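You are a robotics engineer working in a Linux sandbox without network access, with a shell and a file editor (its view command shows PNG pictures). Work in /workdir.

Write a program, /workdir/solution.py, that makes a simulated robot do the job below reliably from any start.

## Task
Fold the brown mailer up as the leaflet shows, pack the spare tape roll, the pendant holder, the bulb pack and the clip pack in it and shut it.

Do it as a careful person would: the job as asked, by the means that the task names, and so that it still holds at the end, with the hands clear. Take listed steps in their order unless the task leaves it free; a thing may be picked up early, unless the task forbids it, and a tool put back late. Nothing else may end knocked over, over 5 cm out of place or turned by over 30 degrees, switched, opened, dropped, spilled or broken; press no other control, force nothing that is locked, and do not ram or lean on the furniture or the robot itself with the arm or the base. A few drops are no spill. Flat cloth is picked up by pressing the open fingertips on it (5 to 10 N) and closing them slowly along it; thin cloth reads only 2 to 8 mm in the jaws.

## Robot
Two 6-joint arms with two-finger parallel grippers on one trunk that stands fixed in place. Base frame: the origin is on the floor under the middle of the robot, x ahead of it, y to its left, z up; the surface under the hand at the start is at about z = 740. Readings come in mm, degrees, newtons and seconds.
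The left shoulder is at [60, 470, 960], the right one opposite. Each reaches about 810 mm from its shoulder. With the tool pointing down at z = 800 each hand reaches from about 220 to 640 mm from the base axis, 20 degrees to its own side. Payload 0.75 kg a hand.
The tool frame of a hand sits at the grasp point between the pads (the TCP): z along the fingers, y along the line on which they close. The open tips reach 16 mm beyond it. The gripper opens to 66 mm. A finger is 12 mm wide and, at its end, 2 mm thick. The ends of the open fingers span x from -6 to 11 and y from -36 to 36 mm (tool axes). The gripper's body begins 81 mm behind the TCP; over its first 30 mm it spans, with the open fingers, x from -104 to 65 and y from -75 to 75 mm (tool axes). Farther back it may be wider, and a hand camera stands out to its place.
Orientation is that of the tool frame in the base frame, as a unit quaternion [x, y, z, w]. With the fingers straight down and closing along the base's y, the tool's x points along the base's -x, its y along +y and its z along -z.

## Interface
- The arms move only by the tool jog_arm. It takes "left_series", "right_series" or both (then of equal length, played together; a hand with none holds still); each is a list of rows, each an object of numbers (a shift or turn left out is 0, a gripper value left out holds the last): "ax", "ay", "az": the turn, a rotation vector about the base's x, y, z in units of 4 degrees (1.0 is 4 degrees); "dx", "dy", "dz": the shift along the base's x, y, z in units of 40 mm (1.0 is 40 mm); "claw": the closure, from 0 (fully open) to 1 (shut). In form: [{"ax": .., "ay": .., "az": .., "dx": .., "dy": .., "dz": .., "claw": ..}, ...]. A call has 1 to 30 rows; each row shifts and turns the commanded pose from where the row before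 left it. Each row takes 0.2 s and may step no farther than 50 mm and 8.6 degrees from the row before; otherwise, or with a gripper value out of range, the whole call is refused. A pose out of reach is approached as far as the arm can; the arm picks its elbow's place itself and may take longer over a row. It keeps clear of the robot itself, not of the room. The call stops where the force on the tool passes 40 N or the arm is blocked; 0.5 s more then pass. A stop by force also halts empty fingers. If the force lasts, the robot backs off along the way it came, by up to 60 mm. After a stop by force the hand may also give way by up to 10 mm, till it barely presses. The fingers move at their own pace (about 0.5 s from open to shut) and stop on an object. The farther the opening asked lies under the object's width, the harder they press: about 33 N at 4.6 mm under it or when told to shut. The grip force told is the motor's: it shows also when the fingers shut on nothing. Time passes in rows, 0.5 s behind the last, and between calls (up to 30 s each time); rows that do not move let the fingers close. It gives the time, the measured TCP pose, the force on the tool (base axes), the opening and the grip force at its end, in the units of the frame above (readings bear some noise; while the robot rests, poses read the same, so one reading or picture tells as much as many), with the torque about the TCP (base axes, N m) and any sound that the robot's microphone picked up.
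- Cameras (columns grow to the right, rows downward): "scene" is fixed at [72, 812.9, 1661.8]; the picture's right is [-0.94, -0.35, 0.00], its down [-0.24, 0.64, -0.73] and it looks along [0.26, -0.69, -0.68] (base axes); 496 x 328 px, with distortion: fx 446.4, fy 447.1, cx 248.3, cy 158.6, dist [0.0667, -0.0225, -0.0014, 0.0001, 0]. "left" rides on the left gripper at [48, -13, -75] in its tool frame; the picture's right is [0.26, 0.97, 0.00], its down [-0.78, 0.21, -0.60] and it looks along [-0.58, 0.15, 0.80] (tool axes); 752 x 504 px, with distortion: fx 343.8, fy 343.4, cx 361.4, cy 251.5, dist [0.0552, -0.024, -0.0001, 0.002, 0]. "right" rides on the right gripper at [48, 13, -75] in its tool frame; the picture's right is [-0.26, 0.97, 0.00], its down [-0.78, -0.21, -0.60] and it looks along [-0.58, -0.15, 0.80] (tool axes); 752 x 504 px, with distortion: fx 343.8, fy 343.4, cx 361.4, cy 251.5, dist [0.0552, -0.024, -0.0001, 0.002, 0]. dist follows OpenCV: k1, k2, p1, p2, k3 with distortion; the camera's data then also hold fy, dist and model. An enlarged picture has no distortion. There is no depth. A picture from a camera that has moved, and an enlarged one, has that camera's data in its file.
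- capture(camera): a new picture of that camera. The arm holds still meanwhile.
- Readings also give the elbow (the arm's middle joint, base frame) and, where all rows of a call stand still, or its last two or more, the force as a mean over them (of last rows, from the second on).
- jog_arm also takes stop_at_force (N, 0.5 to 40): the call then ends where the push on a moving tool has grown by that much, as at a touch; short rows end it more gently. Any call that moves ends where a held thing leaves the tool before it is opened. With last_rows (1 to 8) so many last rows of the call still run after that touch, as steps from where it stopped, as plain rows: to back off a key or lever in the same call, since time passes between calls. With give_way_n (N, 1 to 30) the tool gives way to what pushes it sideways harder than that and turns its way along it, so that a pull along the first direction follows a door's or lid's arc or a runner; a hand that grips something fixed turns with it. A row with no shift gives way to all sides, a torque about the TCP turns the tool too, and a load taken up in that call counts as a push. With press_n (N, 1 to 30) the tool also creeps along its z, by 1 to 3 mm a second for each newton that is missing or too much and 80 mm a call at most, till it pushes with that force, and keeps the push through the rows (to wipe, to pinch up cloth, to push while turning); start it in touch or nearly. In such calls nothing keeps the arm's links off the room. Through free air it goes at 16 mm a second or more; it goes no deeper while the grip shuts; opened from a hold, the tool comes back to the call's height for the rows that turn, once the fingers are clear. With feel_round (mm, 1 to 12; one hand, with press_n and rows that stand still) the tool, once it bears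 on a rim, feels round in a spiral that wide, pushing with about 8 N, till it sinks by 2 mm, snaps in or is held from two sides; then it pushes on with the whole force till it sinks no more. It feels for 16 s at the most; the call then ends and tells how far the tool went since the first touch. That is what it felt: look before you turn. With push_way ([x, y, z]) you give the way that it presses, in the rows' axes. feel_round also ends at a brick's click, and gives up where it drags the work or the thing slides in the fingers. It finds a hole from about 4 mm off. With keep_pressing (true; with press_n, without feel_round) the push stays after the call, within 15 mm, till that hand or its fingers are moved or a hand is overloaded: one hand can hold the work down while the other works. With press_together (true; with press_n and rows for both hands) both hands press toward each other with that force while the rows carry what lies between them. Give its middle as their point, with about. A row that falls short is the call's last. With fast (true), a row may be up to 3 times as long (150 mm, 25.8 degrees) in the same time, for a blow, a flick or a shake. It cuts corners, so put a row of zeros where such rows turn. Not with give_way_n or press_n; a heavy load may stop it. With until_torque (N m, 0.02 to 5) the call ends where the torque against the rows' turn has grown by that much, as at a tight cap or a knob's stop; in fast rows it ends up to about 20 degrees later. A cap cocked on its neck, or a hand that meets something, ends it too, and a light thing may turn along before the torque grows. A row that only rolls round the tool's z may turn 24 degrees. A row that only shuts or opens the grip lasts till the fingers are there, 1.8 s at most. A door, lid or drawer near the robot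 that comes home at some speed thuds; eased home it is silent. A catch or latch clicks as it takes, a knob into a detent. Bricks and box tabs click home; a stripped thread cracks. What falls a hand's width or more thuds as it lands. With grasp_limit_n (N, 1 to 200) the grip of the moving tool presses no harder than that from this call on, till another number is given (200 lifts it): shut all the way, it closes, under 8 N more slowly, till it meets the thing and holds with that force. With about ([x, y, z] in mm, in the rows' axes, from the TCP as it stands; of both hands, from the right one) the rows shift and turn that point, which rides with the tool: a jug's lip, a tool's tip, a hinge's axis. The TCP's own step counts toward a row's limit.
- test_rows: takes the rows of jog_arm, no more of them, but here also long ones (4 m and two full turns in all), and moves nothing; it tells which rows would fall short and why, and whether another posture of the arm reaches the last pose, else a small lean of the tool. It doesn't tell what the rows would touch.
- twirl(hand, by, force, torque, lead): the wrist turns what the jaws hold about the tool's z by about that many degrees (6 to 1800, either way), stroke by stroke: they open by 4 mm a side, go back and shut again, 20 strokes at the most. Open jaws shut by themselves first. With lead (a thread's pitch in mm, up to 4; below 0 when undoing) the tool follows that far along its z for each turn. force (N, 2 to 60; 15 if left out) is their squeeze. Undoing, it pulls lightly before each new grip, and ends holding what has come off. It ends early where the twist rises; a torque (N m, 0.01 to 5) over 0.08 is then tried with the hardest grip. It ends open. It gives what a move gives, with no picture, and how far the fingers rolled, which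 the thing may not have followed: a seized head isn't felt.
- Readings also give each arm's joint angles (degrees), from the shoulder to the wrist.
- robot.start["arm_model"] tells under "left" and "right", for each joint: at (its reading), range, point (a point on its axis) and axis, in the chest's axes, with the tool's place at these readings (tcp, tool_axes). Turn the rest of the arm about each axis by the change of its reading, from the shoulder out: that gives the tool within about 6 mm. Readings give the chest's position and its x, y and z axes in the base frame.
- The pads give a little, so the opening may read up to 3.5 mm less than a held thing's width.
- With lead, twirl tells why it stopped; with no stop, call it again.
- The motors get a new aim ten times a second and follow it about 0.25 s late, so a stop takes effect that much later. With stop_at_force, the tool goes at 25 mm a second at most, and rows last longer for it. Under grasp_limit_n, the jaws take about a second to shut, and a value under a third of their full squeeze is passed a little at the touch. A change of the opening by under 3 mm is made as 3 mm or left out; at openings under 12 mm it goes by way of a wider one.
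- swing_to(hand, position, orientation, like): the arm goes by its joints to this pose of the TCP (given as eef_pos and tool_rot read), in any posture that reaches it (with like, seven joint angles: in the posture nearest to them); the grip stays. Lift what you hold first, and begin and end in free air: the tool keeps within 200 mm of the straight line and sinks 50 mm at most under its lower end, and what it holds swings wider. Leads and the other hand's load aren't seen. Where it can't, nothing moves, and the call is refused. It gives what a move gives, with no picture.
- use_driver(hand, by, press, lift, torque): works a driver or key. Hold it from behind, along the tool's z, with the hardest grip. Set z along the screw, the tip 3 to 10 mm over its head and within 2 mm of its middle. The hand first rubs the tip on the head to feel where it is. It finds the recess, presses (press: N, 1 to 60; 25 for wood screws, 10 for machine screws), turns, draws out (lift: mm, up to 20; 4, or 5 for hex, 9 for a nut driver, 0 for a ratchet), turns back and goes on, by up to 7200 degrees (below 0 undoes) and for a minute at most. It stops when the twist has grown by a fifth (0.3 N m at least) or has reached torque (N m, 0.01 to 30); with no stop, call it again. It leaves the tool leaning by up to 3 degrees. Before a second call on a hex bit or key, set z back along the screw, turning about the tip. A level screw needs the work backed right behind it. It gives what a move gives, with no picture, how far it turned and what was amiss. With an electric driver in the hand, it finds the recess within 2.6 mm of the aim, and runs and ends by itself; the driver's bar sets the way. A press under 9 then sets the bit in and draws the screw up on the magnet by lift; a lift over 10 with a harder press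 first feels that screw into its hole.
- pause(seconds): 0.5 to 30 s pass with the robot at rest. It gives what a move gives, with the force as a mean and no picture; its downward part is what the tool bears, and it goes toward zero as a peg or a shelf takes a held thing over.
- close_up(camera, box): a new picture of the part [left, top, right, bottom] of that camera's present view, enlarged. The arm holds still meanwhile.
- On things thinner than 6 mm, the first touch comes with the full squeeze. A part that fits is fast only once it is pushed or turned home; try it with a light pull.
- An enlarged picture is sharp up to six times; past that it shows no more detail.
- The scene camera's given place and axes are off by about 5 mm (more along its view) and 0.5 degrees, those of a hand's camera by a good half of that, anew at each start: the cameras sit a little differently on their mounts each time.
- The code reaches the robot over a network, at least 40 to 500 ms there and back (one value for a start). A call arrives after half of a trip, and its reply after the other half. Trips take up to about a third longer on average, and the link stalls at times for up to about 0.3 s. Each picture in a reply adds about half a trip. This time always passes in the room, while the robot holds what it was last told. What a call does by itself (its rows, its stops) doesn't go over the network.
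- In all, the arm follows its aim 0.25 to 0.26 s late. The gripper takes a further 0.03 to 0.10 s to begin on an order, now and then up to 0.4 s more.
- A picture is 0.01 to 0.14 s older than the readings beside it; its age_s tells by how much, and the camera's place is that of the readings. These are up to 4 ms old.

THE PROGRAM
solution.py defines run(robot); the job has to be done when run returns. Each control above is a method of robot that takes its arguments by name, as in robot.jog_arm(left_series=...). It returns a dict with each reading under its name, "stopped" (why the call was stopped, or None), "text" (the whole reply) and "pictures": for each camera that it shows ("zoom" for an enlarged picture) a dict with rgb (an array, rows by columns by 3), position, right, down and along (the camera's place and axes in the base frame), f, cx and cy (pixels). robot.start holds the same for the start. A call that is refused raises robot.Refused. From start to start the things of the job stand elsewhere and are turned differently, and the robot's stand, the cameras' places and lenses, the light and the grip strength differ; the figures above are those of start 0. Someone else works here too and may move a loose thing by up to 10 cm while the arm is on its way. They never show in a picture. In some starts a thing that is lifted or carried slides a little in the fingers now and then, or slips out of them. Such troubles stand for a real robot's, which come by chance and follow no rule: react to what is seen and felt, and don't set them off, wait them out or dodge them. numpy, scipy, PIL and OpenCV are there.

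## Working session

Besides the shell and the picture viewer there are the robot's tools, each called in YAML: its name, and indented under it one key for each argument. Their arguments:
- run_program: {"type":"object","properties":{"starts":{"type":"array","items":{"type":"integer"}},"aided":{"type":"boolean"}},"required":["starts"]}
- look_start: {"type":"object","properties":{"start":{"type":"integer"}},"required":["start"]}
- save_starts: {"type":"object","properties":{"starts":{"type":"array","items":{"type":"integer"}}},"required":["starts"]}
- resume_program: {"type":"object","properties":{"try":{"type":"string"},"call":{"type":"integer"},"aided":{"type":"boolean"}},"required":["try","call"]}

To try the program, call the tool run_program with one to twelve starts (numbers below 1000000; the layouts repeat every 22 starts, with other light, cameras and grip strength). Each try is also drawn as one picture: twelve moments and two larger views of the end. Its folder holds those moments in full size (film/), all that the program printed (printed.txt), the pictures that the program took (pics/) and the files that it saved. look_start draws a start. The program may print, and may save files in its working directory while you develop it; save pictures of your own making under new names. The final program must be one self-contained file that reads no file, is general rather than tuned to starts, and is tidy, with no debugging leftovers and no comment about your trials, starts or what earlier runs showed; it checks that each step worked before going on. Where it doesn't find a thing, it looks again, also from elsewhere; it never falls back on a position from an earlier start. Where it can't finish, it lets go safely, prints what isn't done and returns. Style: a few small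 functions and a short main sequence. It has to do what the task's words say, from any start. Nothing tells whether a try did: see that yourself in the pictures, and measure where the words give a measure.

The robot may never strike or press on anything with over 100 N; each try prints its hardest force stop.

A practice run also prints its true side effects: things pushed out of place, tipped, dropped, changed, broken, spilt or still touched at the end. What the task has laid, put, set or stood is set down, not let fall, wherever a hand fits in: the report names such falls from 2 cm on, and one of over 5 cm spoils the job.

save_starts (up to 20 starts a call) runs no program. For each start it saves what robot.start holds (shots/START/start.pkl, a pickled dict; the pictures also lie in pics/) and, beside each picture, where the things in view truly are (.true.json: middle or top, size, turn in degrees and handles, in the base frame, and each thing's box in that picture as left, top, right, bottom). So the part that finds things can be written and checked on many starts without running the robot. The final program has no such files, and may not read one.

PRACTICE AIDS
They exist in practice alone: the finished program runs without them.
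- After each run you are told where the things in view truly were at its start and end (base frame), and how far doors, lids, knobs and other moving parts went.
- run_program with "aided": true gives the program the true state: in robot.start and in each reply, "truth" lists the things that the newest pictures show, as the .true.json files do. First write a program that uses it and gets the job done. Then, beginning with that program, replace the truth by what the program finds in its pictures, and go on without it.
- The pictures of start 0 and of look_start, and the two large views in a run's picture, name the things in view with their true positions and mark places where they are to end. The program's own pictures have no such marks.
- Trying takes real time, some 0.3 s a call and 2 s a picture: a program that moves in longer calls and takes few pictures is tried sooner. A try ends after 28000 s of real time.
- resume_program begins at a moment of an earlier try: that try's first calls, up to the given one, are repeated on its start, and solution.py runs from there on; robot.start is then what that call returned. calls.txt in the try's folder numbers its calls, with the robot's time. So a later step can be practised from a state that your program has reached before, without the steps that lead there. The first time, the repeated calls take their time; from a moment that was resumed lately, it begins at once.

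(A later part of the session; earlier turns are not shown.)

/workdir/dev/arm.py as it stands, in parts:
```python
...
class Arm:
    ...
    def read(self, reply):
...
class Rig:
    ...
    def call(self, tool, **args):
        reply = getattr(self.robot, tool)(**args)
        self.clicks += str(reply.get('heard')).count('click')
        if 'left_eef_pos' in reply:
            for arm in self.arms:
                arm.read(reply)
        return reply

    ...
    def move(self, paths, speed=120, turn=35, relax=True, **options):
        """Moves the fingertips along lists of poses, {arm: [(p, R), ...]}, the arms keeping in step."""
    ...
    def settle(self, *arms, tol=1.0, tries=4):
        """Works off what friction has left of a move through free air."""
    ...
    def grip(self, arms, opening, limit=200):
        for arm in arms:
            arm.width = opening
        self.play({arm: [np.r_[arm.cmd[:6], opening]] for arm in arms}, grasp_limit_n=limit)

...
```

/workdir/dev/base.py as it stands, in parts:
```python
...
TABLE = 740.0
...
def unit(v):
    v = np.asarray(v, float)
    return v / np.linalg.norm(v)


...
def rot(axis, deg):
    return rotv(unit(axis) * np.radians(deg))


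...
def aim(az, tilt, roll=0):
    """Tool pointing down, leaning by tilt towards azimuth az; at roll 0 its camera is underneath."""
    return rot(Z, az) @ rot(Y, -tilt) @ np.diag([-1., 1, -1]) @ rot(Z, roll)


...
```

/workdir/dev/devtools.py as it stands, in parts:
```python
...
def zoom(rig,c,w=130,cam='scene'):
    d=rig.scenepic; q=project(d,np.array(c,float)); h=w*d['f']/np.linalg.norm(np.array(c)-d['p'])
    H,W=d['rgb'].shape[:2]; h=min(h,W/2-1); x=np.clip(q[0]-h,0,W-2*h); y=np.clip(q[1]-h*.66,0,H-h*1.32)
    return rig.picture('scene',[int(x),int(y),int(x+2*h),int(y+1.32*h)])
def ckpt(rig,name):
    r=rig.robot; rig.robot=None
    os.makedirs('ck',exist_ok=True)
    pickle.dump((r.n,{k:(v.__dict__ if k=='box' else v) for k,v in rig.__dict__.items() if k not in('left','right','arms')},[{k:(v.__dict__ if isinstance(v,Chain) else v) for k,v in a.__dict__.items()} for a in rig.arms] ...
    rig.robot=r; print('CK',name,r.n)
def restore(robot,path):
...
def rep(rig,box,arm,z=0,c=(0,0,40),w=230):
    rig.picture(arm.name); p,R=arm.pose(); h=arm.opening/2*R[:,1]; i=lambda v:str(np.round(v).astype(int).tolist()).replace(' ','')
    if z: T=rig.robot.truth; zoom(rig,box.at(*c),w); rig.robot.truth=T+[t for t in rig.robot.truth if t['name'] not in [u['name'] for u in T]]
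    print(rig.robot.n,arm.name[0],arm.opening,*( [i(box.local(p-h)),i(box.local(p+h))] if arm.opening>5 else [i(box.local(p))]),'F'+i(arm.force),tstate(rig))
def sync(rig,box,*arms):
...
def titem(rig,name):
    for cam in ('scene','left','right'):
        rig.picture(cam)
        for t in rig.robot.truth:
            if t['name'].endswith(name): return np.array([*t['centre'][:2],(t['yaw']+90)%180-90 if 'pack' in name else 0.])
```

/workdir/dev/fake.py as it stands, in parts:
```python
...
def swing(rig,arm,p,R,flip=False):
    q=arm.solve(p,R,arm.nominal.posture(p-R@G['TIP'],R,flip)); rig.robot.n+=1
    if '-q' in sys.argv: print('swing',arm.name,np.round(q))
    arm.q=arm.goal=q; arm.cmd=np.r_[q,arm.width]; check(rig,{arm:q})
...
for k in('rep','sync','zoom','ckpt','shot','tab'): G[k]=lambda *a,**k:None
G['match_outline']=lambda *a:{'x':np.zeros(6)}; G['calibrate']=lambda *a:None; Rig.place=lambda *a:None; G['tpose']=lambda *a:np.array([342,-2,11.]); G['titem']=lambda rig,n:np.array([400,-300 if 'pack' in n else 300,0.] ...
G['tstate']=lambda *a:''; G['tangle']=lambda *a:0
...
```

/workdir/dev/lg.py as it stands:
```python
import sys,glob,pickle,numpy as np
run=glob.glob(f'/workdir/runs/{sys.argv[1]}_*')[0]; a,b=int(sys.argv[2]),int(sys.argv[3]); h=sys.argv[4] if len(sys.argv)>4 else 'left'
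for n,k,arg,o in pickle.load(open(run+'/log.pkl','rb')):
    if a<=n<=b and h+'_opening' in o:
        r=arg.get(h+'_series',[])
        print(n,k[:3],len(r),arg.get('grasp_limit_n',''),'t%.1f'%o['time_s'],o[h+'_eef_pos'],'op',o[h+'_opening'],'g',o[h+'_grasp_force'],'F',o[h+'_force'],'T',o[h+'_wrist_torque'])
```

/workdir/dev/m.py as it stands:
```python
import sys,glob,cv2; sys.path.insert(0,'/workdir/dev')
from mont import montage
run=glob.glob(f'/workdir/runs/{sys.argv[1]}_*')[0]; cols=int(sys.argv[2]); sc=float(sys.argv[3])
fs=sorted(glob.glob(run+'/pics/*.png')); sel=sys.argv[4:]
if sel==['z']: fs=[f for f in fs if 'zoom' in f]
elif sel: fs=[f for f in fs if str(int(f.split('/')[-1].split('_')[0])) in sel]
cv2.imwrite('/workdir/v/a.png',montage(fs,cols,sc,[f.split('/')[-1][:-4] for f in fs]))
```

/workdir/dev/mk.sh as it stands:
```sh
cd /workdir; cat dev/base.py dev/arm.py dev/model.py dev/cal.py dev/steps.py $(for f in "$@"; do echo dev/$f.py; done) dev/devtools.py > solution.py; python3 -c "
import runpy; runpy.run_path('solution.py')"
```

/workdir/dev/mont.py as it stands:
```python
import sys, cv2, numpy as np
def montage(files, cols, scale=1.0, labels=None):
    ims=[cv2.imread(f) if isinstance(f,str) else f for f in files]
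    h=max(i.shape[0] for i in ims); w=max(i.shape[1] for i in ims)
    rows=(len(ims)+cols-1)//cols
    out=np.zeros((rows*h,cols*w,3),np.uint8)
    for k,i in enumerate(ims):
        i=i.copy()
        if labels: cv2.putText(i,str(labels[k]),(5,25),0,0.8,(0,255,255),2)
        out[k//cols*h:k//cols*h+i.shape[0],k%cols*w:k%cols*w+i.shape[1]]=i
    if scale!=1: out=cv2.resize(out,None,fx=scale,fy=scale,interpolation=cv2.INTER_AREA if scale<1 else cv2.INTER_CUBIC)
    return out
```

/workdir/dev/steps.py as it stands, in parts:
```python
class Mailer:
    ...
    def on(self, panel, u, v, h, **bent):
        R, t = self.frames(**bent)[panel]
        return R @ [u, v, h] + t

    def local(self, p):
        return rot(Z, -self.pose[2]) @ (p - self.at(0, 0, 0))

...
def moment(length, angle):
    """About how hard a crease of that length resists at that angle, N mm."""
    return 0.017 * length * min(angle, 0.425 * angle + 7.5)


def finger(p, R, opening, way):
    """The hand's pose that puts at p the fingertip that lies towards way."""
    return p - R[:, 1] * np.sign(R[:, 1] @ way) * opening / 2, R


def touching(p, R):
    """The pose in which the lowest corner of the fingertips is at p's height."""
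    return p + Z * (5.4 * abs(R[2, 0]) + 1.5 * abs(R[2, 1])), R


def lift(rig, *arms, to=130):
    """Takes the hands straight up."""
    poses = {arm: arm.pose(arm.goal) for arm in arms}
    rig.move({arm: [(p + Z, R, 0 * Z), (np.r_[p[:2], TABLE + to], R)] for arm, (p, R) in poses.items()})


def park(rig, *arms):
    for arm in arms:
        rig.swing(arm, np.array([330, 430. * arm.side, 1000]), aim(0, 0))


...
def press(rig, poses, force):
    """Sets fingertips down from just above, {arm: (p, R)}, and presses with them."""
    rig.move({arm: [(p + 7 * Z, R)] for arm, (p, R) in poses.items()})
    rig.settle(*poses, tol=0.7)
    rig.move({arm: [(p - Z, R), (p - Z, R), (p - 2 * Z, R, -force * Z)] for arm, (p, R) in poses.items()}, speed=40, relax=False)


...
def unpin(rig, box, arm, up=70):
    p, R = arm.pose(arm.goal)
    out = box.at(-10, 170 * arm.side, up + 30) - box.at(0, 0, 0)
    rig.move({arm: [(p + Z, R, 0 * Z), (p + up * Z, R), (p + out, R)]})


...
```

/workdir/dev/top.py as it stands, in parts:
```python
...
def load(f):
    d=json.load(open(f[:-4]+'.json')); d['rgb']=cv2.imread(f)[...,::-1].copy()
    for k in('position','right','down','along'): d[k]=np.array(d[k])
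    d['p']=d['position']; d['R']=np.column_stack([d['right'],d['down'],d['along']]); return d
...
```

View /workdir/v/a.png

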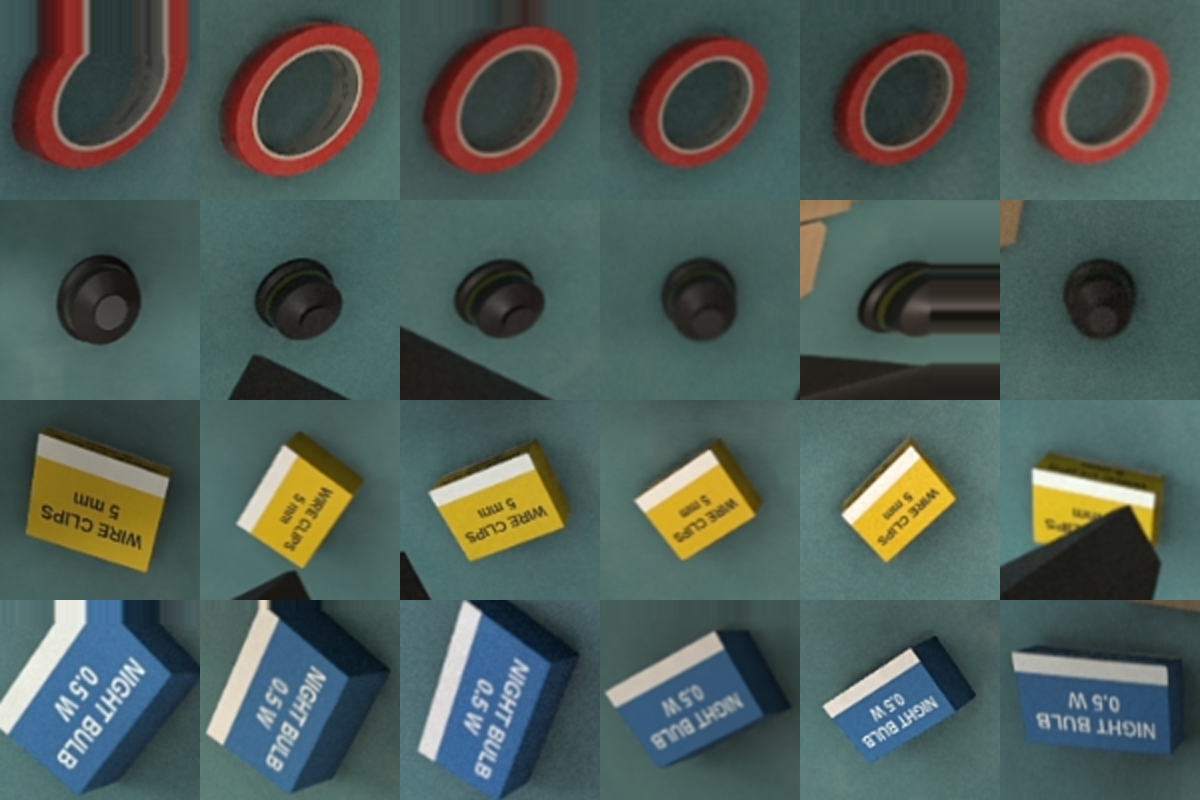

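```bash
cd /workdir && python3 - <<'E'
import glob,json
S={}
for f in glob.glob('shots/*/pics/000_scene.true.json'):
    for t in json.load(open(f))['things']:
        if 'pivot' not in t: S.setdefault(t['name'],set()).add(tuple(t.get('size',())))
for k,v in S.items(): print(k,list(v)[:4],len(v))
E
cat > dev/lid.py <<'E'


# where each item goes: u, v, lean of the hand, height of the fingertips, width between them
SLOTS = {'tape roll': (23, 32, 28, 6, 49), 'pendant holder': (28, -36, 30, 10, 32),
         'clip pack': (-20, -32, 0, 8, 50), 'bulb pack': (-24, 30, 0, 13, 56)}


def pack_item(rig, box, arm, name, pose):
    """Takes an item and sets it down in its place in the mailer."""
    u, v, lean, z, width = SLOTS[name]
    s, (x, y, _) = arm.side, pose[:2].tolist() + [0]
    natural = np.degrees(np.arctan2(y - 470 * s, x - 60)) + 60 * s
    az = natural + s * (((pose[2] + 90 - natural) * s + 45) % 180 - 45) * ('pack' in name)
    at = lambda h: (np.r_[pose[:2], TABLE + z + h], aim(az, lean, 180))
    over = lambda u, v, h, turn=0: (box.at(u, v, z + h), aim(box.pose[2] + turn, lean, 180))
    rig.grip([arm], 66, 200)
    rig.swing(arm, *at(90))
    rig.move({arm: [at(38)]})
    rig.settle(arm)
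    rig.move({arm: [at(0)]}, speed=60)
    rig.grip([arm], 0, 9)
    print(name, arm.opening)
    rig.move({arm: [at(14), over(-30, 330 * s, 14, az / 2), over(-30, 220 * s, 20, 10 * s), over(-30, 190 * s, 80), over(u - 8, v, 80)]})
    rig.move({arm: [over(u, v, 45)]})
    rig.settle(arm)
    rig.move({arm: [over(u, v, 2)]}, speed=40)
    rep(rig, box, arm)
    rig.grip([arm], width + 7, 200)
    rig.move({arm: [over(u, v, 40), over(u - 10, v, 80), over(-40, 200 * s, 110)]})


def clamp_pose(box, arm, u, v):
    return box.hand(arm, u, v, 112, -90, 45)


def hold_lid(rig, box, arm):
    """Grips the upright lid from the side, over its flat wing."""
    u = box.local(box.on('lid', 167, 0, 0))[0]
    p, R = clamp_pose(box, arm, u, 58)
    rig.grip([arm], 44, 200)
    rig.swing(arm, p - 110 * R[:, 2], R)
    rig.move({arm: [(p, R)]})
    rig.settle(arm)
    rig.grip([arm], 0)


def leave_lid(rig, arm):
    rig.grip([arm], 66, 200)
    p, R = arm.pose(arm.goal)
    rig.move({arm: [(p - 110 * R[:, 2], R)]})


def fold_wing(rig, box, arm, shut=0, r=38):
    """Pushes a wing round with one finger, the other being behind the lid, and squeezes it flat on the lid."""
    wing = 'wing' + 'RL'[arm.side > 0]
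    back = box.local(box.on('lid', 167, 0, 0))[0]

    def pose(angle, gap=1.5):
        turn, shift = box.frames(**{wing: angle})[wing]
        u, v, _ = box.local(turn @ [177, (82.1 + r) * arm.side, -gap] + shift)
        opening = max(back + np.interp(angle, [100, 150], [8, 2]) - u, 8)
        box.angles[wing] = angle  # dev
        force = turn[:, 2] * moment(101, angle) / r * np.interp(angle, [120, 150], [1, 0])
        return *clamp_pose(box, arm, u + opening / 2, abs(v)), force, opening

    rig.grip([arm], 8, 200)
    p, R, *_ = pose(0, 26)
    rig.swing(arm, p - 60 * R[:, 2], R)
    rig.move({arm: [(p, R), pose(0, 12), pose(15, 5)] + [pose(a) for a in np.linspace(30, 90, 5)]}, speed=60, relax=False)
    rep(rig, box, arm)
    rig.move({arm: [pose(a) for a in np.linspace(105, 150, 4)]}, speed=50, relax=False)
    rep(rig, box, arm)
    rig.move({arm: [(*clamp_pose(box, arm, back - 2, 50), 0 * Z, shut)]}, speed=30)
    rep(rig, box, arm)


def fold_tuck(rig, box, arm, top=115, r=42):
    """Creases the tuck flap while the other hand holds the lid."""
    def pose(angle, gap=3, load=1):
        turn, shift = box.frames(tuck=angle)['tuck']
        R = box.hand(arm, 0, 0, 0, np.interp(angle, [0, 70], [-115, -85]), 45)[1]
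        box.angles['tuck'] = angle  # dev
        return turn @ [224.2 + r, 35 * arm.side, -gap] + shift, R, turn[:, 2] * moment(156, angle) / r * load

    rig.grip([arm], 0, 200)
    p, R, _ = pose(0, 25)
    rig.swing(arm, p + box.at(0, 90 * arm.side, 30) - box.at(0, 0, 0), R)
    rig.move({arm: [(p, R)] + [pose(a) for a in np.linspace(0, top, 9)]}, speed=60, relax=False)
    rep(rig, box, arm)
    rig.move({arm: [pose(a, load=k) for a, k in ((95, .5), (70, 0), (45, 0))] + [pose(45, 25, 0)]})
    p, R = arm.pose(arm.goal)
    rig.move({arm: [(p - 90 * R[:, 2], R)]})


def back_up(rig, box, arm):
    """Puts a fingertip behind the back wall."""
    p, R = box.hand(arm, 61, 30, 25, -125, 52)
    rig.grip([arm], 0, 200)
    rig.swing(arm, p + box.at(50, 90 * arm.side, 60) - box.at(0, 0, 0), R)
    rig.move({arm: [(p + box.at(15, 0, 0) - box.at(0, 0, 0), R)]})
    rig.settle(arm)
    rig.move({arm: [(p, R)]}, speed=30)


def shut_lid(rig, box, arm, v=20, r=37):
    """Draws the lid down by its tuck flap, bends the flap in between both fingers and pushes the lid home."""
    first, rest = box.angles['lid'], box.angles['tuck']
    ahead = rot(Z, box.pose[2]) @ X
    hand = lambda tilt: box.hand(arm, 0, 0, 0, 0, tilt, 90)[1]

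    def pose(lid, tuck, gap=1.5):
        box.angles.update(lid=lid, tuck=tuck)  # dev
        frames = box.frames(lid=lid, tuck=tuck)
        front, rear = box.on('tuck', 224.2 + r, v, -gap, lid=lid, tuck=tuck), box.on('lid', 187, v, -1.5, lid=lid)
        span = rear - front
        tilt = np.degrees(np.arctan2(span[2], span @ ahead))
        opening = np.linalg.norm(span) if tilt > 0 else np.interp(tilt, [-15, 0], [66, np.linalg.norm(span)])
        force = frames['tuck'][0][:, 2] * 2.65 * max(tuck - rest, 0) / r + frames['lid'][0][:, 2] * max(tilt, 0) / 25
        return *finger(front, hand(max(tilt, 0)), opening, -ahead), force, opening

    rig.grip([arm], 66, 200)
    p, R, *_ = pose(first, rest, 12)
    rig.swing(arm, p + 45 * Z, R)
    rig.move({arm: [(p, R)] + [pose(lid, rest + more) for lid, more in ((first, 0), (12, 6), (22, 9), (32, 13), (42, 18))]}, speed=50, relax=False)
    rep(rig, box, arm, 1)
    rig.move({arm: [pose(49, 85), pose(53, 100), pose(56, 115)]}, speed=30, relax=False)
    rep(rig, box, arm, 1)
    rig.move({arm: [pose(62, 115), pose(69, 111)]}, speed=30, relax=False)
    rep(rig, box, arm, 1)
    on_lid = lambda lid, tilt, opening, force: (*finger(box.on('lid', 187, v, -1.5, lid=lid), hand(tilt), opening, ahead), -force * Z, opening)
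    rig.move({arm: [on_lid(70, 20, 56, 2), on_lid(72, 0, 62, 2), on_lid(82, 0, 62, 3), on_lid(92, 0, 62, 6)]}, speed=30, relax=False)
    box.angles.update(lid=90, tuck=90)
    rep(rig, box, arm, 1)
    lift(rig, arm, to=130)
E
sed -i 's#dev/steps.py#dev/steps.py dev/lid.py#' dev/mk.sh
cat > dev/exp30.py <<'E'
def main(robot):
    rig=restore(robot,'/workdir/runs/058_start13/ck_sides.pkl'); box=rig.box; L,R=rig.arms; sync(rig,box)
    for name,arm in (('tape roll',L),('pendant holder',L),('clip pack',R),('bulb pack',R)):
        pack_item(rig,box,arm,name,titem(rig,name)); park(rig,arm)
    sync(rig,box); ckpt(rig,'packed')
    for n in SLOTS: print(n,box.local(np.r_[titem(rig,n)[:2],0])[:2] if titem(rig,n) is not None else None)
    hold_lid(rig,box,R); fold_wing(rig,box,L); leave_lid(rig,R); fold_wing(rig,box,R); rig.call('pause',seconds=5); leave_lid(rig,R)
    box.angles['wingR']=95
    fold_tuck(rig,box,R); leave_lid(rig,L); box.angles.update(wingL=95,tuck=58); sync(rig,box); ckpt(rig,'creased')
    back_up(rig,box,L); shut_lid(rig,box,R); park(rig,R); lift(rig,L); sync(rig,box)
E
sed -i "s/np.array(\[400,-300 if 'pack' in n else 300,0.\])/np.array([360 if n[0] in 'tb' else 485,-480 if 'pack' in n else 480,0.])/" dev/fake.py
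sh dev/mk.sh exp30 && python3 dev/fake.py -q
```

```text
brown mailer [(186.0, 113.0, 3.0)] 1
spare tape roll [(49.0, 49.0, 17.0)] 1
brown mailer inside [(142.0, 86.0)] 1
pendant holder [(38.0, 38.0, 32.0)] 1
bulb pack [(56.0, 30.0, 30.0)] 1
clip pack [(50.0, 36.0, 22.0)] 1
swing left [ 18.   3. 138. -43.  44. -71.]
tape roll 62.0
swing left [  8. -15. 114.  -0.  82.   5.]
swing left [ 13.  19. 111. -41.  49. -81.]
pendant holder 62.0
swing left [  8. -15. 114.  -0.  82.   5.]
swing right [ -1.  24.  97.   0.  60. -87.]
clip pack 62.0
swing right [  8. -14. 113.   1.  82.  12.]
swing right [ -1.   4. 127.   0.  51. -88.]
bulb pack 62.0
swing right [  8. -14. 113.   1.  82.  12.]
tape roll [-25.9 486.6]
pendant holder [ 99.1 485.9]
clip pack [  93.8 -474.1]
bulb pack [ -31.2 -473.4]
swing right [ 24.  21.  95.  52.  57. -91.]
swing left [  21.   27.   94.   53.   55. -102.]
swing right [ 20.  28.  92.  54.  58. -97.]
swing right [ 23.  37.  58.  45.  90. -92.]
swing left [  22.   61.   46.   50.   89. -114.]
['main:960', 'back_up:916', 'move:259', 'line:162', 'solve:151'] sol.Failed: the left hand cannot reach [471.  42. 777.] [  30.   68.   40.   52.   83. -111.]
dry ok, rows 324
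  main:954/pack_item:844 lfinger-topL-1 lfinger-innerL-1 rfinger-topR-2 rfinger-innerR-2
  main:954/pack_item:845 lfinger-topL-1 lfinger-innerL-1
  main:957/hold_lid:860 rfinger-lid-5 rfinger-tuck-5 rfinger-wingR-5
  main:957/fold_wing:887 lfinger-lid-3 lfinger-tuck-3 lfinger-wingL-3 rfinger-lid-3 rfinger-tuck-3 rfinger-wingR-3
  main:957/fold_wing:889 lfinger-lid-7 lfinger-tuck-7 lfinger-wingL-7 rfinger-lid-7 rfinger-tuck-7 rfinger-wingR-7
  main:959/fold_tuck:906 rfinger-tuck-2
```

```bash
cd /workdir && sed -i 's/p, R = box.hand(arm, 61, 30, 25, -125, 52)/p, R = box.hand(arm, 61, 45, 25, -118, 52)/; s/p + box.at(50, 90 \* arm.side, 60)/p + box.at(30, 110 * arm.side, 50)/; s/p + box.at(15, 0, 0) - box.at(0, 0, 0)/p + box.at(12, 0, 0) - box.at(0, 0, 0)/; s/def shut_lid(rig, box, arm, v=20, r=37)/def shut_lid(rig, box, arm, v=30, r=37)/' dev/lid.py && sh dev/mk.sh exp30 && python3 dev/fake.py -q | tail -14
```

```text
swing left [  21.   27.   94.   53.   55. -102.]
swing right [ 20.  28.  92.  54.  58. -97.]
swing right [ 23.  37.  58.  45.  90. -92.]
swing left [  19.   50.   71.   52.   78. -123.]
['main:960', 'shut_lid:939', 'swing:49', 'solve:151'] sol.Failed: the right hand cannot reach [456.  24. 984.] [ 51.  52.  24.   1. 105. -36.]
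dry ok, rows 333
  main:954/pack_item:844 lfinger-topL-1 lfinger-innerL-1 rfinger-topR-2 rfinger-innerR-2
  main:954/pack_item:845 lfinger-topL-1 lfinger-innerL-1
  main:957/hold_lid:860 rfinger-lid-5 rfinger-tuck-5 rfinger-wingR-5
  main:957/fold_wing:887 lfinger-lid-3 lfinger-tuck-3 lfinger-wingL-3 rfinger-lid-3 rfinger-tuck-3 rfinger-wingR-3
  main:957/fold_wing:889 lfinger-lid-7 lfinger-tuck-7 lfinger-wingL-7 rfinger-lid-7 rfinger-tuck-7 rfinger-wingR-7
  main:959/fold_tuck:906 rfinger-tuck-2
  main:960/back_up:916 lfinger-lid0
  main:960/back_up:918 lfinger-lid-7 lfinger-wingL-7 lfinger-back-3 lfinger-outerL-2 lfinger-topL-2 lfinger-innerL-2 lfinger-bearL-4
```

```bash
cd /workdir && python3 - <<'E'
s=open('dev/lid.py').read()
s=s.replace("box.hand(arm, 61, 45, 25, -118, 52)","box.hand(arm, 62, 50, 40, -125, 58)")
s=s.replace("hand = lambda tilt: box.hand(arm, 0, 0, 0, 0, tilt, 90)[1]","hand = lambda tilt: rot(rot(Z, box.pose[2]) @ Y, -tilt) @ box.hand(arm, 0, 0, 0, -90, 25, 180)[1]")
s=s.replace("v=30, r=37","v=35, r=37").replace("def pose(lid, tuck, gap=1.5):","def pose(lid, tuck, gap=3):").replace("box.on('lid', 187, v, -1.5, lid=lid)","box.on('lid', 187, v, -3.5, lid=lid)")
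open('dev/lid.py','w').write(s)
E
sh dev/mk.sh exp30 && python3 dev/fake.py -q | tail -14; sed -i 's/-90, 25, 180)/-90, 25, 0)/' dev/lid.py;  sh dev/mk.sh exp30 && python3 dev/fake.py -q | tail -14
```

```text
bulb pack [ -31.2 -473.4]
swing right [ 24.  21.  95.  52.  57. -91.]
swing left [  21.   27.   94.   53.   55. -102.]
swing right [ 20.  28.  92.  54.  58. -97.]
swing right [ 23.  37.  58.  45.  90. -92.]
swing left [  18.   55.   61.   54.   90. -124.]
['main:960', 'back_up:916', 'move:259', 'line:162', 'solve:151'] sol.Failed: the left hand cannot reach [462.  44. 780.] [  29.   68.   44.   58.   83. -115.]
dry ok, rows 324
  main:954/pack_item:844 lfinger-topL-1 lfinger-innerL-1 rfinger-topR-2 rfinger-innerR-2
  main:954/pack_item:845 lfinger-topL-1 lfinger-innerL-1
  main:957/hold_lid:860 rfinger-lid-5 rfinger-tuck-5 rfinger-wingR-5
  main:957/fold_wing:887 lfinger-lid-3 lfinger-tuck-3 lfinger-wingL-3 rfinger-lid-3 rfinger-tuck-3 rfinger-wingR-3
  main:957/fold_wing:889 lfinger-lid-7 lfinger-tuck-7 lfinger-wingL-7 rfinger-lid-7 rfinger-tuck-7 rfinger-wingR-7
  main:959/fold_tuck:906 rfinger-tuck-2
bulb pack [ -31.2 -473.4]
swing right [ 24.  21.  95.  52.  57. -91.]
swing left [  21.   27.   94.   53.   55. -102.]
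swing right [ 20.  28.  92.  54.  58. -97.]
swing right [ 23.  37.  58.  45.  90. -92.]
swing left [  18.   55.   61.   54.   90. -124.]
['main:960', 'back_up:916', 'move:259', 'line:162', 'solve:151'] sol.Failed: the left hand cannot reach [462.  44. 780.] [  29.   68.   44.   58.   83. -115.]
dry ok, rows 324
  main:954/pack_item:844 lfinger-topL-1 lfinger-innerL-1 rfinger-topR-2 rfinger-innerR-2
  main:954/pack_item:845 lfinger-topL-1 lfinger-innerL-1
  main:957/hold_lid:860 rfinger-lid-5 rfinger-tuck-5 rfinger-wingR-5
  main:957/fold_wing:887 lfinger-lid-3 lfinger-tuck-3 lfinger-wingL-3 rfinger-lid-3 rfinger-tuck-3 rfinger-wingR-3
  main:957/fold_wing:889 lfinger-lid-7 lfinger-tuck-7 lfinger-wingL-7 rfinger-lid-7 rfinger-tuck-7 rfinger-wingR-7
  main:959/fold_tuck:906 rfinger-tuck-2
```

```bash
cd /workdir && python3 - <<'E'
s=open('dev/lid.py').read()
a=s.index('def back_up'); b=s.index('def shut_lid')
s=s[:a]+'''def pin_side(rig, box, arm):
    """Holds the mailer down by the top of a side wall."""
    p, R = touching(*box.hand(arm, 0, 90.5, 61, -90, 45, -90))
    rig.grip([arm], 0, 200)
    rig.swing(arm, p - 70 * R[:, 2], R)
    press(rig, {arm: (p, R)}, 14)


'''+s[b:]
s=s.replace("v=35, r=37","v=10, r=37")
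open('dev/lid.py','w').write(s)
E
sed -i 's/back_up/pin_side/; s/park(rig,R); lift(rig,L)/park(rig,R); unpin(rig,box,L,20)/' dev/exp30.py; sh dev/mk.sh exp30 && python3 dev/fake.py -q | tail -12; sed -i 's/-90, 25, 0)/-90, 25, 180)/' dev/lid.py;  sh dev/mk.sh exp30 && python3 dev/fake.py -q | tail -12
```

```text
swing right [ 20.  28.  92.  54.  58. -97.]
swing right [ 23.  37.  58.  45.  90. -92.]
swing left [ 29.  22. 113.  67.  42. -25.]
swing right [ 44.  50.  25.  18.  89. -41.]
swing right [  8. -14. 113.   1.  82.  12.]
dry ok, rows 387
  main:952/pack_item:844 lfinger-topL-1 lfinger-innerL-1 rfinger-topR-2 rfinger-innerR-2
  main:952/pack_item:845 lfinger-topL-1 lfinger-innerL-1
  main:955/hold_lid:860 rfinger-lid-5 rfinger-tuck-5 rfinger-wingR-5
  main:955/fold_wing:887 lfinger-lid-3 lfinger-tuck-3 lfinger-wingL-3 rfinger-lid-3 rfinger-tuck-3 rfinger-wingR-3
  main:955/fold_wing:889 lfinger-lid-7 lfinger-tuck-7 lfinger-wingL-7 rfinger-lid-7 rfinger-tuck-7 rfinger-wingR-7
  main:957/fold_tuck:906 rfinger-tuck-2
swing right [ 20.  28.  92.  54.  58. -97.]
swing right [ 23.  37.  58.  45.  90. -92.]
swing left [ 29.  22. 113.  67.  42. -25.]
swing right [ 43.  47.  31.  19.  86. 137.]
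['main:958', 'shut_lid:942', 'move:259', 'line:162', 'solve:151'] sol.Failed: the right hand cannot reach [364.   3. 826.] [ 60.  31.  98. -34.  19. 173.]
dry ok, rows 358
  main:952/pack_item:844 lfinger-topL-1 lfinger-innerL-1 rfinger-topR-2 rfinger-innerR-2
  main:952/pack_item:845 lfinger-topL-1 lfinger-innerL-1
  main:955/hold_lid:860 rfinger-lid-5 rfinger-tuck-5 rfinger-wingR-5
  main:955/fold_wing:887 lfinger-lid-3 lfinger-tuck-3 lfinger-wingL-3 rfinger-lid-3 rfinger-tuck-3 rfinger-wingR-3
  main:955/fold_wing:889 lfinger-lid-7 lfinger-tuck-7 lfinger-wingL-7 rfinger-lid-7 rfinger-tuck-7 rfinger-wingR-7
  main:957/fold_tuck:906 rfinger-tuck-2
```

```bash
cd /workdir && sed -i 's/-90, 25, 180)/-90, 33, 0)/' dev/lid.py;  sh dev/mk.sh exp30 && python3 dev/fake.py -q | tail -10 | head -4
```

```text
swing right [ 42.  41.  45.  26.  74. -49.]
swing right [  8. -14. 113.   1.  82.  12.]
dry ok, rows 387
  main:952/pack_item:844 lfinger-topL-1 lfinger-innerL-1 rfinger-topR-2 rfinger-innerR-2
```

resume_program:
  try: "058_start13"
  call: 619
  aided: true

```text
start 13: the program ran to its end; ended at 1153 s after 174 calls; force stops 0; side effects: none; picture: runs/059_start13/film.png
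truly, at the start (base frame, mm): brown mailer middle [342.0, -2.0, 741.0], turned -79.0 degrees; spare tape roll middle [335.0, 346.0, 748.0], turned 62.0 degrees; brown mailer inside top [346.0, -1.0, 743.0], turned -79.0 degrees; pendant holder middle [542.0, 233.0, 756.0], turned -69.0 degrees; bulb pack middle [413.0, -310.0, 755.0], turned -80.0 degrees; clip pack middle [509.0, -315.0, 751.0], turned -84.0 degrees; brown mailer right outer wall middle [366.0, -122.0, 741.0], turned to -0.0 degrees (shut 90.0, open 0.0); brown mailer right front ear middle [282.0, -131.0, 741.0], turned to -0.0 degrees (shut 90.0, open 0.0); brown mailer right wall top middle [372.0, -154.0, 741.0], turned to 0.0 degrees (shut 90.0, open 0.0); brown mailer right inner wall middle [378.0, -185.0, 741.0], turned to 0.0 degrees (shut 90.0, open 0.0); brown mailer right back ear middle [447.0, -98.0, 741.0], turned to 0.0 degrees (shut 90.0, open 0.0); brown mailer front wall middle [259.0, -18.0, 741.0], turned to 0.0 degrees (shut 90.0, open 0.0); brown mailer back wall middle [427.0, 14.0, 741.0], turned to -0.0 degrees (shut 90.0, open 0.0); brown mailer right lid wing middle [529.0, -71.0, 741.0], turned to 0.0 degrees (shut 90.0, open 0.0); brown mailer left front ear middle [238.0, 95.0, 741.0], turned to -0.0 degrees (shut 90.0, open 0.0); brown mailer left outer wall middle [319.0, 118.0, 741.0], turned to -0.0 degrees (shut 90.0, open 0.0)
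truly, at the end (base frame, mm): brown mailer middle [395.0, -11.0, 741.0], turned -89.0 degrees; spare tape roll middle [420.0, 22.0, 751.0], turned 1.0 degrees; brown mailer inside top [399.0, -11.0, 743.0], turned -89.0 degrees; bulb pack middle [374.0, 20.0, 758.0], turned 95.0 degrees; clip pack middle [380.0, -43.0, 754.0], turned 94.0 degrees; brown mailer right wall top middle [396.0, -101.0, 799.0], turned to 93.7 degrees (shut 90.0, open 0.0); brown mailer right lid wing middle [394.0, -89.0, 817.0], turned to 101.4 degrees (shut 90.0, open 0.0); brown mailer right outer wall middle [396.0, -104.0, 771.0], turned to 89.5 degrees (shut 90.0, open 0.0); brown mailer right inner wall middle [396.0, -97.0, 771.0], turned to 85.5 degrees (shut 90.0, open 0.0); brown mailer left wall top middle [393.0, 79.0, 800.0], turned to 89.9 degrees (shut 90.0, open 0.0); brown mailer left lid wing middle [392.0, 66.0, 817.0], turned to 103.2 degrees (shut 90.0, open 0.0); brown mailer left outer wall middle [393.0, 83.0, 771.0], turned to 89.5 degrees (shut 90.0, open 0.0); brown mailer left inner wall middle [393.0, 76.0, 771.0], turned to 89.4 degrees (shut 90.0, open 0.0); brown mailer tuck flap middle [340.0, -12.0, 878.0], turned to 9.5 degrees (shut 90.0, open 0.0)
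truly, parts that move: brown mailer right outer wall turns from 90 (shut) to 0 (open) degrees: -0 at the start, -0.1 to 90.4 on the way, 89.5 at the end; brown mailer right front ear turns from 90 (shut) to 0 (open) degrees: -0 at the start, -0 to 89.5 on the way, 89.5 at the end; brown mailer right wall top turns from 90 (shut) to 0 (open) degrees: 0 at the start, -0.2 to 99.1 on the way, 93.7 at the end; brown mailer right inner wall turns from 90 (shut) to 0 (open) degrees: 0 at the start, 0 to 107.3 on the way, 85.5 at the end; brown mailer right back ear turns from 90 (shut) to 0 (open) degrees: 0 at the start, 0 to 90.1 on the way, 89.5 at the end; brown mailer front wall turns from 90 (shut) to 0 (open) degrees: 0 at the start, 0 to 89.5 on the way, 89.5 at the end; brown mailer back wall turns from 90 (shut) to 0 (open) degrees: -0 at the start, -0 to 91.3 on the way, 91.1 at the end; brown mailer right lid wing turns from 90 (shut) to 0 (open) degrees: 0 at the start, -0.3 to 172 on the way, 101.4 at the end
rR=90 front=89 innerL=89 innerR=85 outerL=90 outerR=90 topR=95
clip pack 49.0
677 r 49.0 [-20,-7,14] [-20,-56,14] F[-2,-3,0] M[390, -5, 742] y0 t0 back=89 front=89 innerL=89 innerR=85 outerR=90 topL=90 topR=95
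bulb pack 54.9
696 r 54.9 [-22,60,21] [-22,5,21] F[-5,-9,1] M[390, -5, 742] y0 t0 back=89 fearR=90 front=89 innerL=89 innerR=85 outerL=90 outerR=90 topL=90 topR=95
708 sync [389.6  -5.    0.2] 0 back=89 bearR=90 fearR=90 front=89 innerL=89 innerR=85 outerL=90 outerR=90 topL=90 topR=95
CK packed 708
tape roll [24.5 30.9]
pendant holder [ 29.3 -37.1]
clip pack [-14.7 -30.9]
bulb pack [-16.5  33.1]
727 l 46.9 [15,76,115] [62,76,115] F[-3,5,2] M[391, -7, 742] y2 t0 bearL=90 innerL=89 innerR=86 outerL=90 topL=90 topR=94 wingL=103
729 l 22.6 [39,51,114] [62,51,114] F[-6,8,2] M[394, -7, 742] y1 t0 bearL=90 innerL=89 innerR=86 outerL=90 topL=90 topR=94 wingL=149
731 l 6.1 [54,51,114] [60,51,114] F[1,1,-1] M[393, -8, 742] y2 t0 bearL=90 bearR=90 innerL=89 innerR=86 topL=90 topR=94 wingL=172
737 r 44.3 [61,-78,116] [17,-78,116] F[-4,-6,2] M[393, -7, 742] y1 t0 bearR=90 innerL=89 innerR=86 outerR=90 topL=90 topR=94 wingL=172 wingR=108
739 r 22.2 [63,-52,114] [41,-52,114] F[-6,-5,0] M[394, -8, 742] y2 t0 back=90 bearR=90 innerL=89 innerR=86 topL=90 topR=94 wingL=172 wingR=154
741 r 7.6 [60,-52,114] [53,-52,114] F[-5,-4,-1] M[393, -7, 742] y1 t0 back=90 bearL=90 bearR=90 innerL=89 topL=90 topR=94 wingL=172 wingR=172
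748 r 0.0 [34,-40,172] F[2,0,18] M[393, -4, 743] y-7 t1 back=91 bearL=90 fearL=90 innerL=89 lid=10 outerL=90 topL=90 tuck=29 wingL=172 wingR=102
761 sync [394.3 -13.    0.9] 0 fearL=90 fearR=90 innerL=89 innerR=86 outerL=90 outerR=90 topL=90 topR=94 tuck=12 wingL=104 wingR=102
CK creased 761
772 r 65.7 [16,10,157] [-50,10,156] F[7,6,0] M[394, -12, 745] y1 t2 back=91 front=90 innerL=89 lid=46 outerL=90 topL=90 topR=94 tuck=14 wingL=103 wingR=102
775 r 45.6 [38,-14,110] [-4,-11,91] F[4,5,-1] M[395, -11, 742] y1 t0 back=91 innerL=89 innerR=86 lid=65 outerL=89 topL=90 topR=94 tuck=12 wingL=103 wingR=102
778 r 48.1 [30,-16,98] [-9,-12,70] F[2,1,3] M[395, -11, 742] y1 t0 back=91 front=90 innerL=89 lid=85 outerL=89 topL=90 topR=94 tuck=12 wingL=103 wingR=102
781 r 61.6 [-14,7,65] [-76,6,64] F[-1,-6,15] M[395, -11, 741] y1 t0 front=90 innerL=89 innerR=86 lid=88 outerL=90 topL=90 topR=94 tuck=8 wingL=103 wingR=101
793 sync [394.6 -10.8   1. ] 0 back=91 fearR=90 front=90 innerL=89 innerR=86 lid=52 outerL=90 outerR=90 topL=90 topR=94 tuck=10 wingL=103 wingR=101
```

```bash
cd /workdir
head -20 runs/059_start13/printed.txt | cut -c1-170; ls runs/059_start13/pics/*.png | xargs -n1 basename | tail -32 | tr '\n' ' '; python3 dev/lg.py 059 742 750 right
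```

```text
628 sync [390.2  -6.4   0.5] 0 back=89 bearR=90 fearR=90 front=89 innerL=89 innerR=85 outerL=90 outerR=90 topL=90 topR=95
tape roll 48.1
642 l 48.1 [24,55,11] [24,6,11] F[2,-3,-1] M[390, -6, 742] y0 t0 back=89 bearL=90 bearR=90 front=89 innerL=89 innerR=85 outerL=90 outerR=90 topL=90 topR=95
pendant holder 30.8
659 l 30.8 [29,-22,16] [29,-53,16] F[2,-4,-1] M[390, -5, 742] y0 t0 back=89 bearL=90 bearR=90 fearR=90 front=89 innerL=89 innerR=85 outerL=90 outerR=90 topR=95
clip pack 49.0
677 r 49.0 [-20,-7,14] [-20,-56,14] F[-2,-3,0] M[390, -5, 742] y0 t0 back=89 front=89 innerL=89 innerR=85 outerR=90 topL=90 topR=95
bulb pack 54.9
696 r 54.9 [-22,60,21] [-22,5,21] F[-5,-9,1] M[390, -5, 742] y0 t0 back=89 fearR=90 front=89 innerL=89 innerR=85 outerL=90 outerR=90 topL=90 topR=95
708 sync [389.6  -5.    0.2] 0 back=89 bearR=90 fearR=90 front=89 innerL=89 innerR=85 outerL=90 outerR=90 topL=90 topR=95
CK packed 708
tape roll [24.5 30.9]
pendant holder [ 29.3 -37.1]
clip pack [-14.7 -30.9]
bulb pack [-16.5  33.1]
727 l 46.9 [15,76,115] [62,76,115] F[-3,5,2] M[391, -7, 742] y2 t0 bearL=90 innerL=89 innerR=86 outerL=90 topL=90 topR=94 wingL=103
729 l 22.6 [39,51,114] [62,51,114] F[-6,8,2] M[394, -7, 742] y1 t0 bearL=90 innerL=89 innerR=86 outerL=90 topL=90 topR=94 wingL=149
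731 l 6.1 [54,51,114] [60,51,114] F[1,1,-1] M[393, -8, 742] y2 t0 bearL=90 bearR=90 innerL=89 innerR=86 topL=90 topR=94 wingL=172
737 r 44.3 [61,-78,116] [17,-78,116] F[-4,-6,2] M[393, -7, 742] y1 t0 bearR=90 innerL=89 innerR=86 outerR=90 topL=90 topR=94 wingL=172 wingR=108
739 r 22.2 [63,-52,114] [41,-52,114] F[-6,-5,0] M[394, -8, 742] y2 t0 back=90 bearR=90 innerL=89 innerR=86 topL=90 topR=94 wingL=172 wingR=154
768_left.png 771_right.png 774_scene.png 775_scene.png 776_scene.png 777_scene.png 778_scene.png 779_scene.png 780_scene.png 781_scene.png 782_scene.png 793_left.png 795_left.png 797_left.png 803_right.png 805_right.png 807_right.png 814_right.png 822_left.png 825_right.png 828_scene.png 838_right.png 839_zoom.png 841_right.png 842_zoom.png 844_right.png 845_zoom.png 847_right.png 848_zoom.png 854_left.png 857_right.png 860_scene.png 742 pau 0  t1082.4 [448.9, -63.2, 870.4] op 7.4 g 10.3 F [-1.9, -4.1, -1.8] T [-0.01, -0.02, 0.04]
743 jog 1 200 t1083.6 [449.1, -61.3, 872.0] op 65.9 g 0.0 F [0.5, 0.7, 0.3] T [-0.06, -0.06, -0.01]
744 jog 7  t1085.7 [448.4, -137.7, 942.2] op 65.9 g 0.1 F [3.6, 1.3, -0.3] T [0.0, -0.01, 0.01]
745 jog 1 200 t1086.9 [448.3, -138.4, 941.8] op 0.0 g 20.3 F [-1.3, -0.1, -1.6] T [0.06, -0.12, -0.1]
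746 swi 0  t1088.4 [479.8, -137.5, 1000.3] op 0.0 g 20.3 F [-9.8, -4.1, -2.5] T [0.09, -0.05, -0.14]
747 jog 18  t1092.8 [424.2, -52.6, 927.3] op 0.0 g 20.2 F [2.2, 0.2, 18.4] T [-0.22, 0.37, 0.32]
749 jog 7  t1095.1 [439.4, -49.5, 975.5] op 0.0 g 20.1 F [-0.7, -0.9, -0.6] T [0.0, 0.08, 0.03]
750 jog 6  t1096.9 [445.0, -111.9, 1035.1] op 0.0 g 19.9 F [-1.1, -0.9, -1.9] T [-0.07, 0.0, 0.05]
```

```bash
cd /workdir && python3 dev/m.py 059 3 0.6 814 807 822 839 842 848
```

```text
(no output)
```

View /workdir/v/a.png

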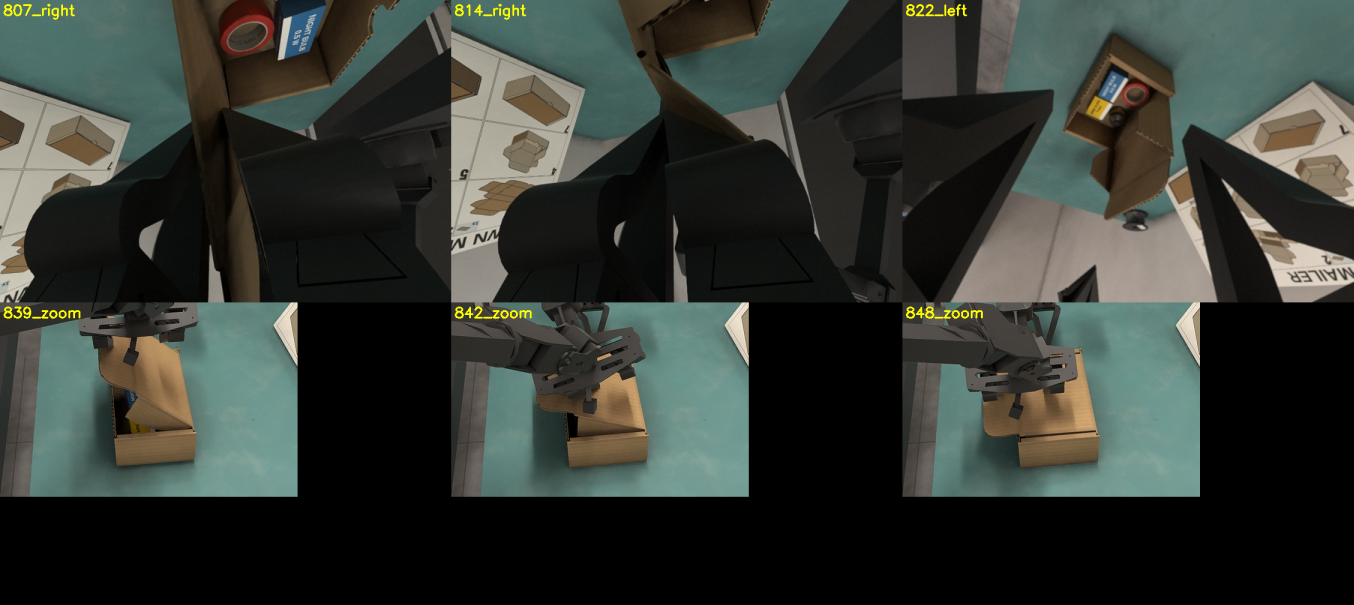

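```bash
cd /workdir && python3 - <<'E'
s=open('dev/lid.py').read()
a=s.index('def fold_tuck'); b=s.index('def pin_side')
s=s[:a]+'''def fold_tuck(rig, box, arm, top=112, r=36):
    """Grips the tuck flap by its faces and turns it over its crease."""
    hold = box.frames(back=90, lid=0, tuck=0)['tuck'][0].T @ box.hand(arm, 0, 0, 0, -90, 60)[1]

    def pose(angle, load=0):
        turn, shift = box.frames(tuck=angle)['tuck']
        p = turn @ [224.2 + r, 52 * arm.side, 0] + shift
        box.angles['tuck'] = angle  # dev
        return p, turn @ hold, unit(box.on('lid', 114.5, 52 * arm.side, 0) - p) * load

    first = box.angles['tuck']
    p, R, _ = pose(first)
    rig.grip([arm], 44, 200)
    rig.swing(arm, p - 70 * R[:, 2], R)
    rig.move({arm: [(p, R)]})
    rig.settle(arm)
    rig.grip([arm], 0)
    rig.move({arm: [pose(a, min(a / 20, 2.5)) for a in np.linspace(first, top, 10)]}, speed=60, relax=False)
    rep(rig, box, arm, 1, (40, 0, 130))
    rig.move({arm: [pose(a) for a in np.linspace(top - 10, 60, 5)]}, speed=60)
    rig.grip([arm], 30)
    p, R, _ = pose(60)
    rig.move({arm: [(p - 70 * R[:, 2], R)]})


'''+s[b:]
open('dev/lid.py','w').write(s)
E
cat > dev/exp31.py <<'E'
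def main(robot):
    rig=restore(robot,'/workdir/runs/059_start13/ck_packed.pkl'); box=rig.box; L,R=rig.arms; sync(rig,box)
    fold_tuck(rig,box,R); sync(rig,box); ckpt(rig,'tuck')
    hold_lid(rig,box,R); fold_wing(rig,box,L); leave_lid(rig,R); fold_wing(rig,box,R); leave_lid(rig,L); leave_lid(rig,R)
    box.angles.update(wingL=100,wingR=100); sync(rig,box); ckpt(rig,'creased')
    pin_side(rig,box,L); shut_lid(rig,box,R); park(rig,R); unpin(rig,box,L,20); sync(rig,box); zoom(rig,box.at(0,0,40),200)
E
sh dev/mk.sh exp31 && python3 dev/fake.py -q
```

```text
swing right [ 23.  21.  95.  69.  61. -99.]
['main:958', 'fold_tuck:910', 'move:259', 'line:162', 'solve:151'] sol.Failed: the right hand cannot reach [424. -57. 935.] [  37.   20.  114.  121.   36. -173.]
dry ok, rows 5
```

```bash
cd /workdir && sed -i 's/box.hand(arm, 0, 0, 0, -90, 60)\[1\]/box.hand(arm, 0, 0, 0, -90, 60, 180)[1]/' dev/lid.py && sed -i 's/    rep(rig, box, arm, 1, (40, 0, 130))/    print(np.round(arm.q)); rep(rig, box, arm, 1, (40, 0, 130))/' dev/lid.py && sh dev/mk.sh exp31 && python3 dev/fake.py -q
```

```text
swing right [23. 21. 95. 70. 61. 79.]
[ 40.  42. 118. 159.  84. -98.]
swing right [ 24.  22.  95.  52.  57. -90.]
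swing left [  21.   27.   93.   53.   55. -102.]
swing right [ 20.  28.  92.  54.  58. -97.]
swing left [ 29.  22. 113.  66.  43. -25.]
swing right [ 42.  41.  45.  26.  74. -48.]
swing right [  8. -14. 113.   1.  82.  12.]
dry ok, rows 171
  main:959/hold_lid:860 rfinger-lid-5 rfinger-tuck-5 rfinger-wingR-5
  main:959/fold_wing:887 lfinger-lid-3 lfinger-tuck-3 lfinger-wingL-3 rfinger-lid-3 rfinger-tuck-3 rfinger-wingR-3
  main:959/fold_wing:889 lfinger-lid-7 lfinger-tuck-8 lfinger-wingL-7 rfinger-lid-7 rfinger-tuck-8 rfinger-wingR-7
  main:961/shut_lid:952 rcam-lid-6 rfinger-lid-2 rcam-tuck-2 rcam-wingR-3
```

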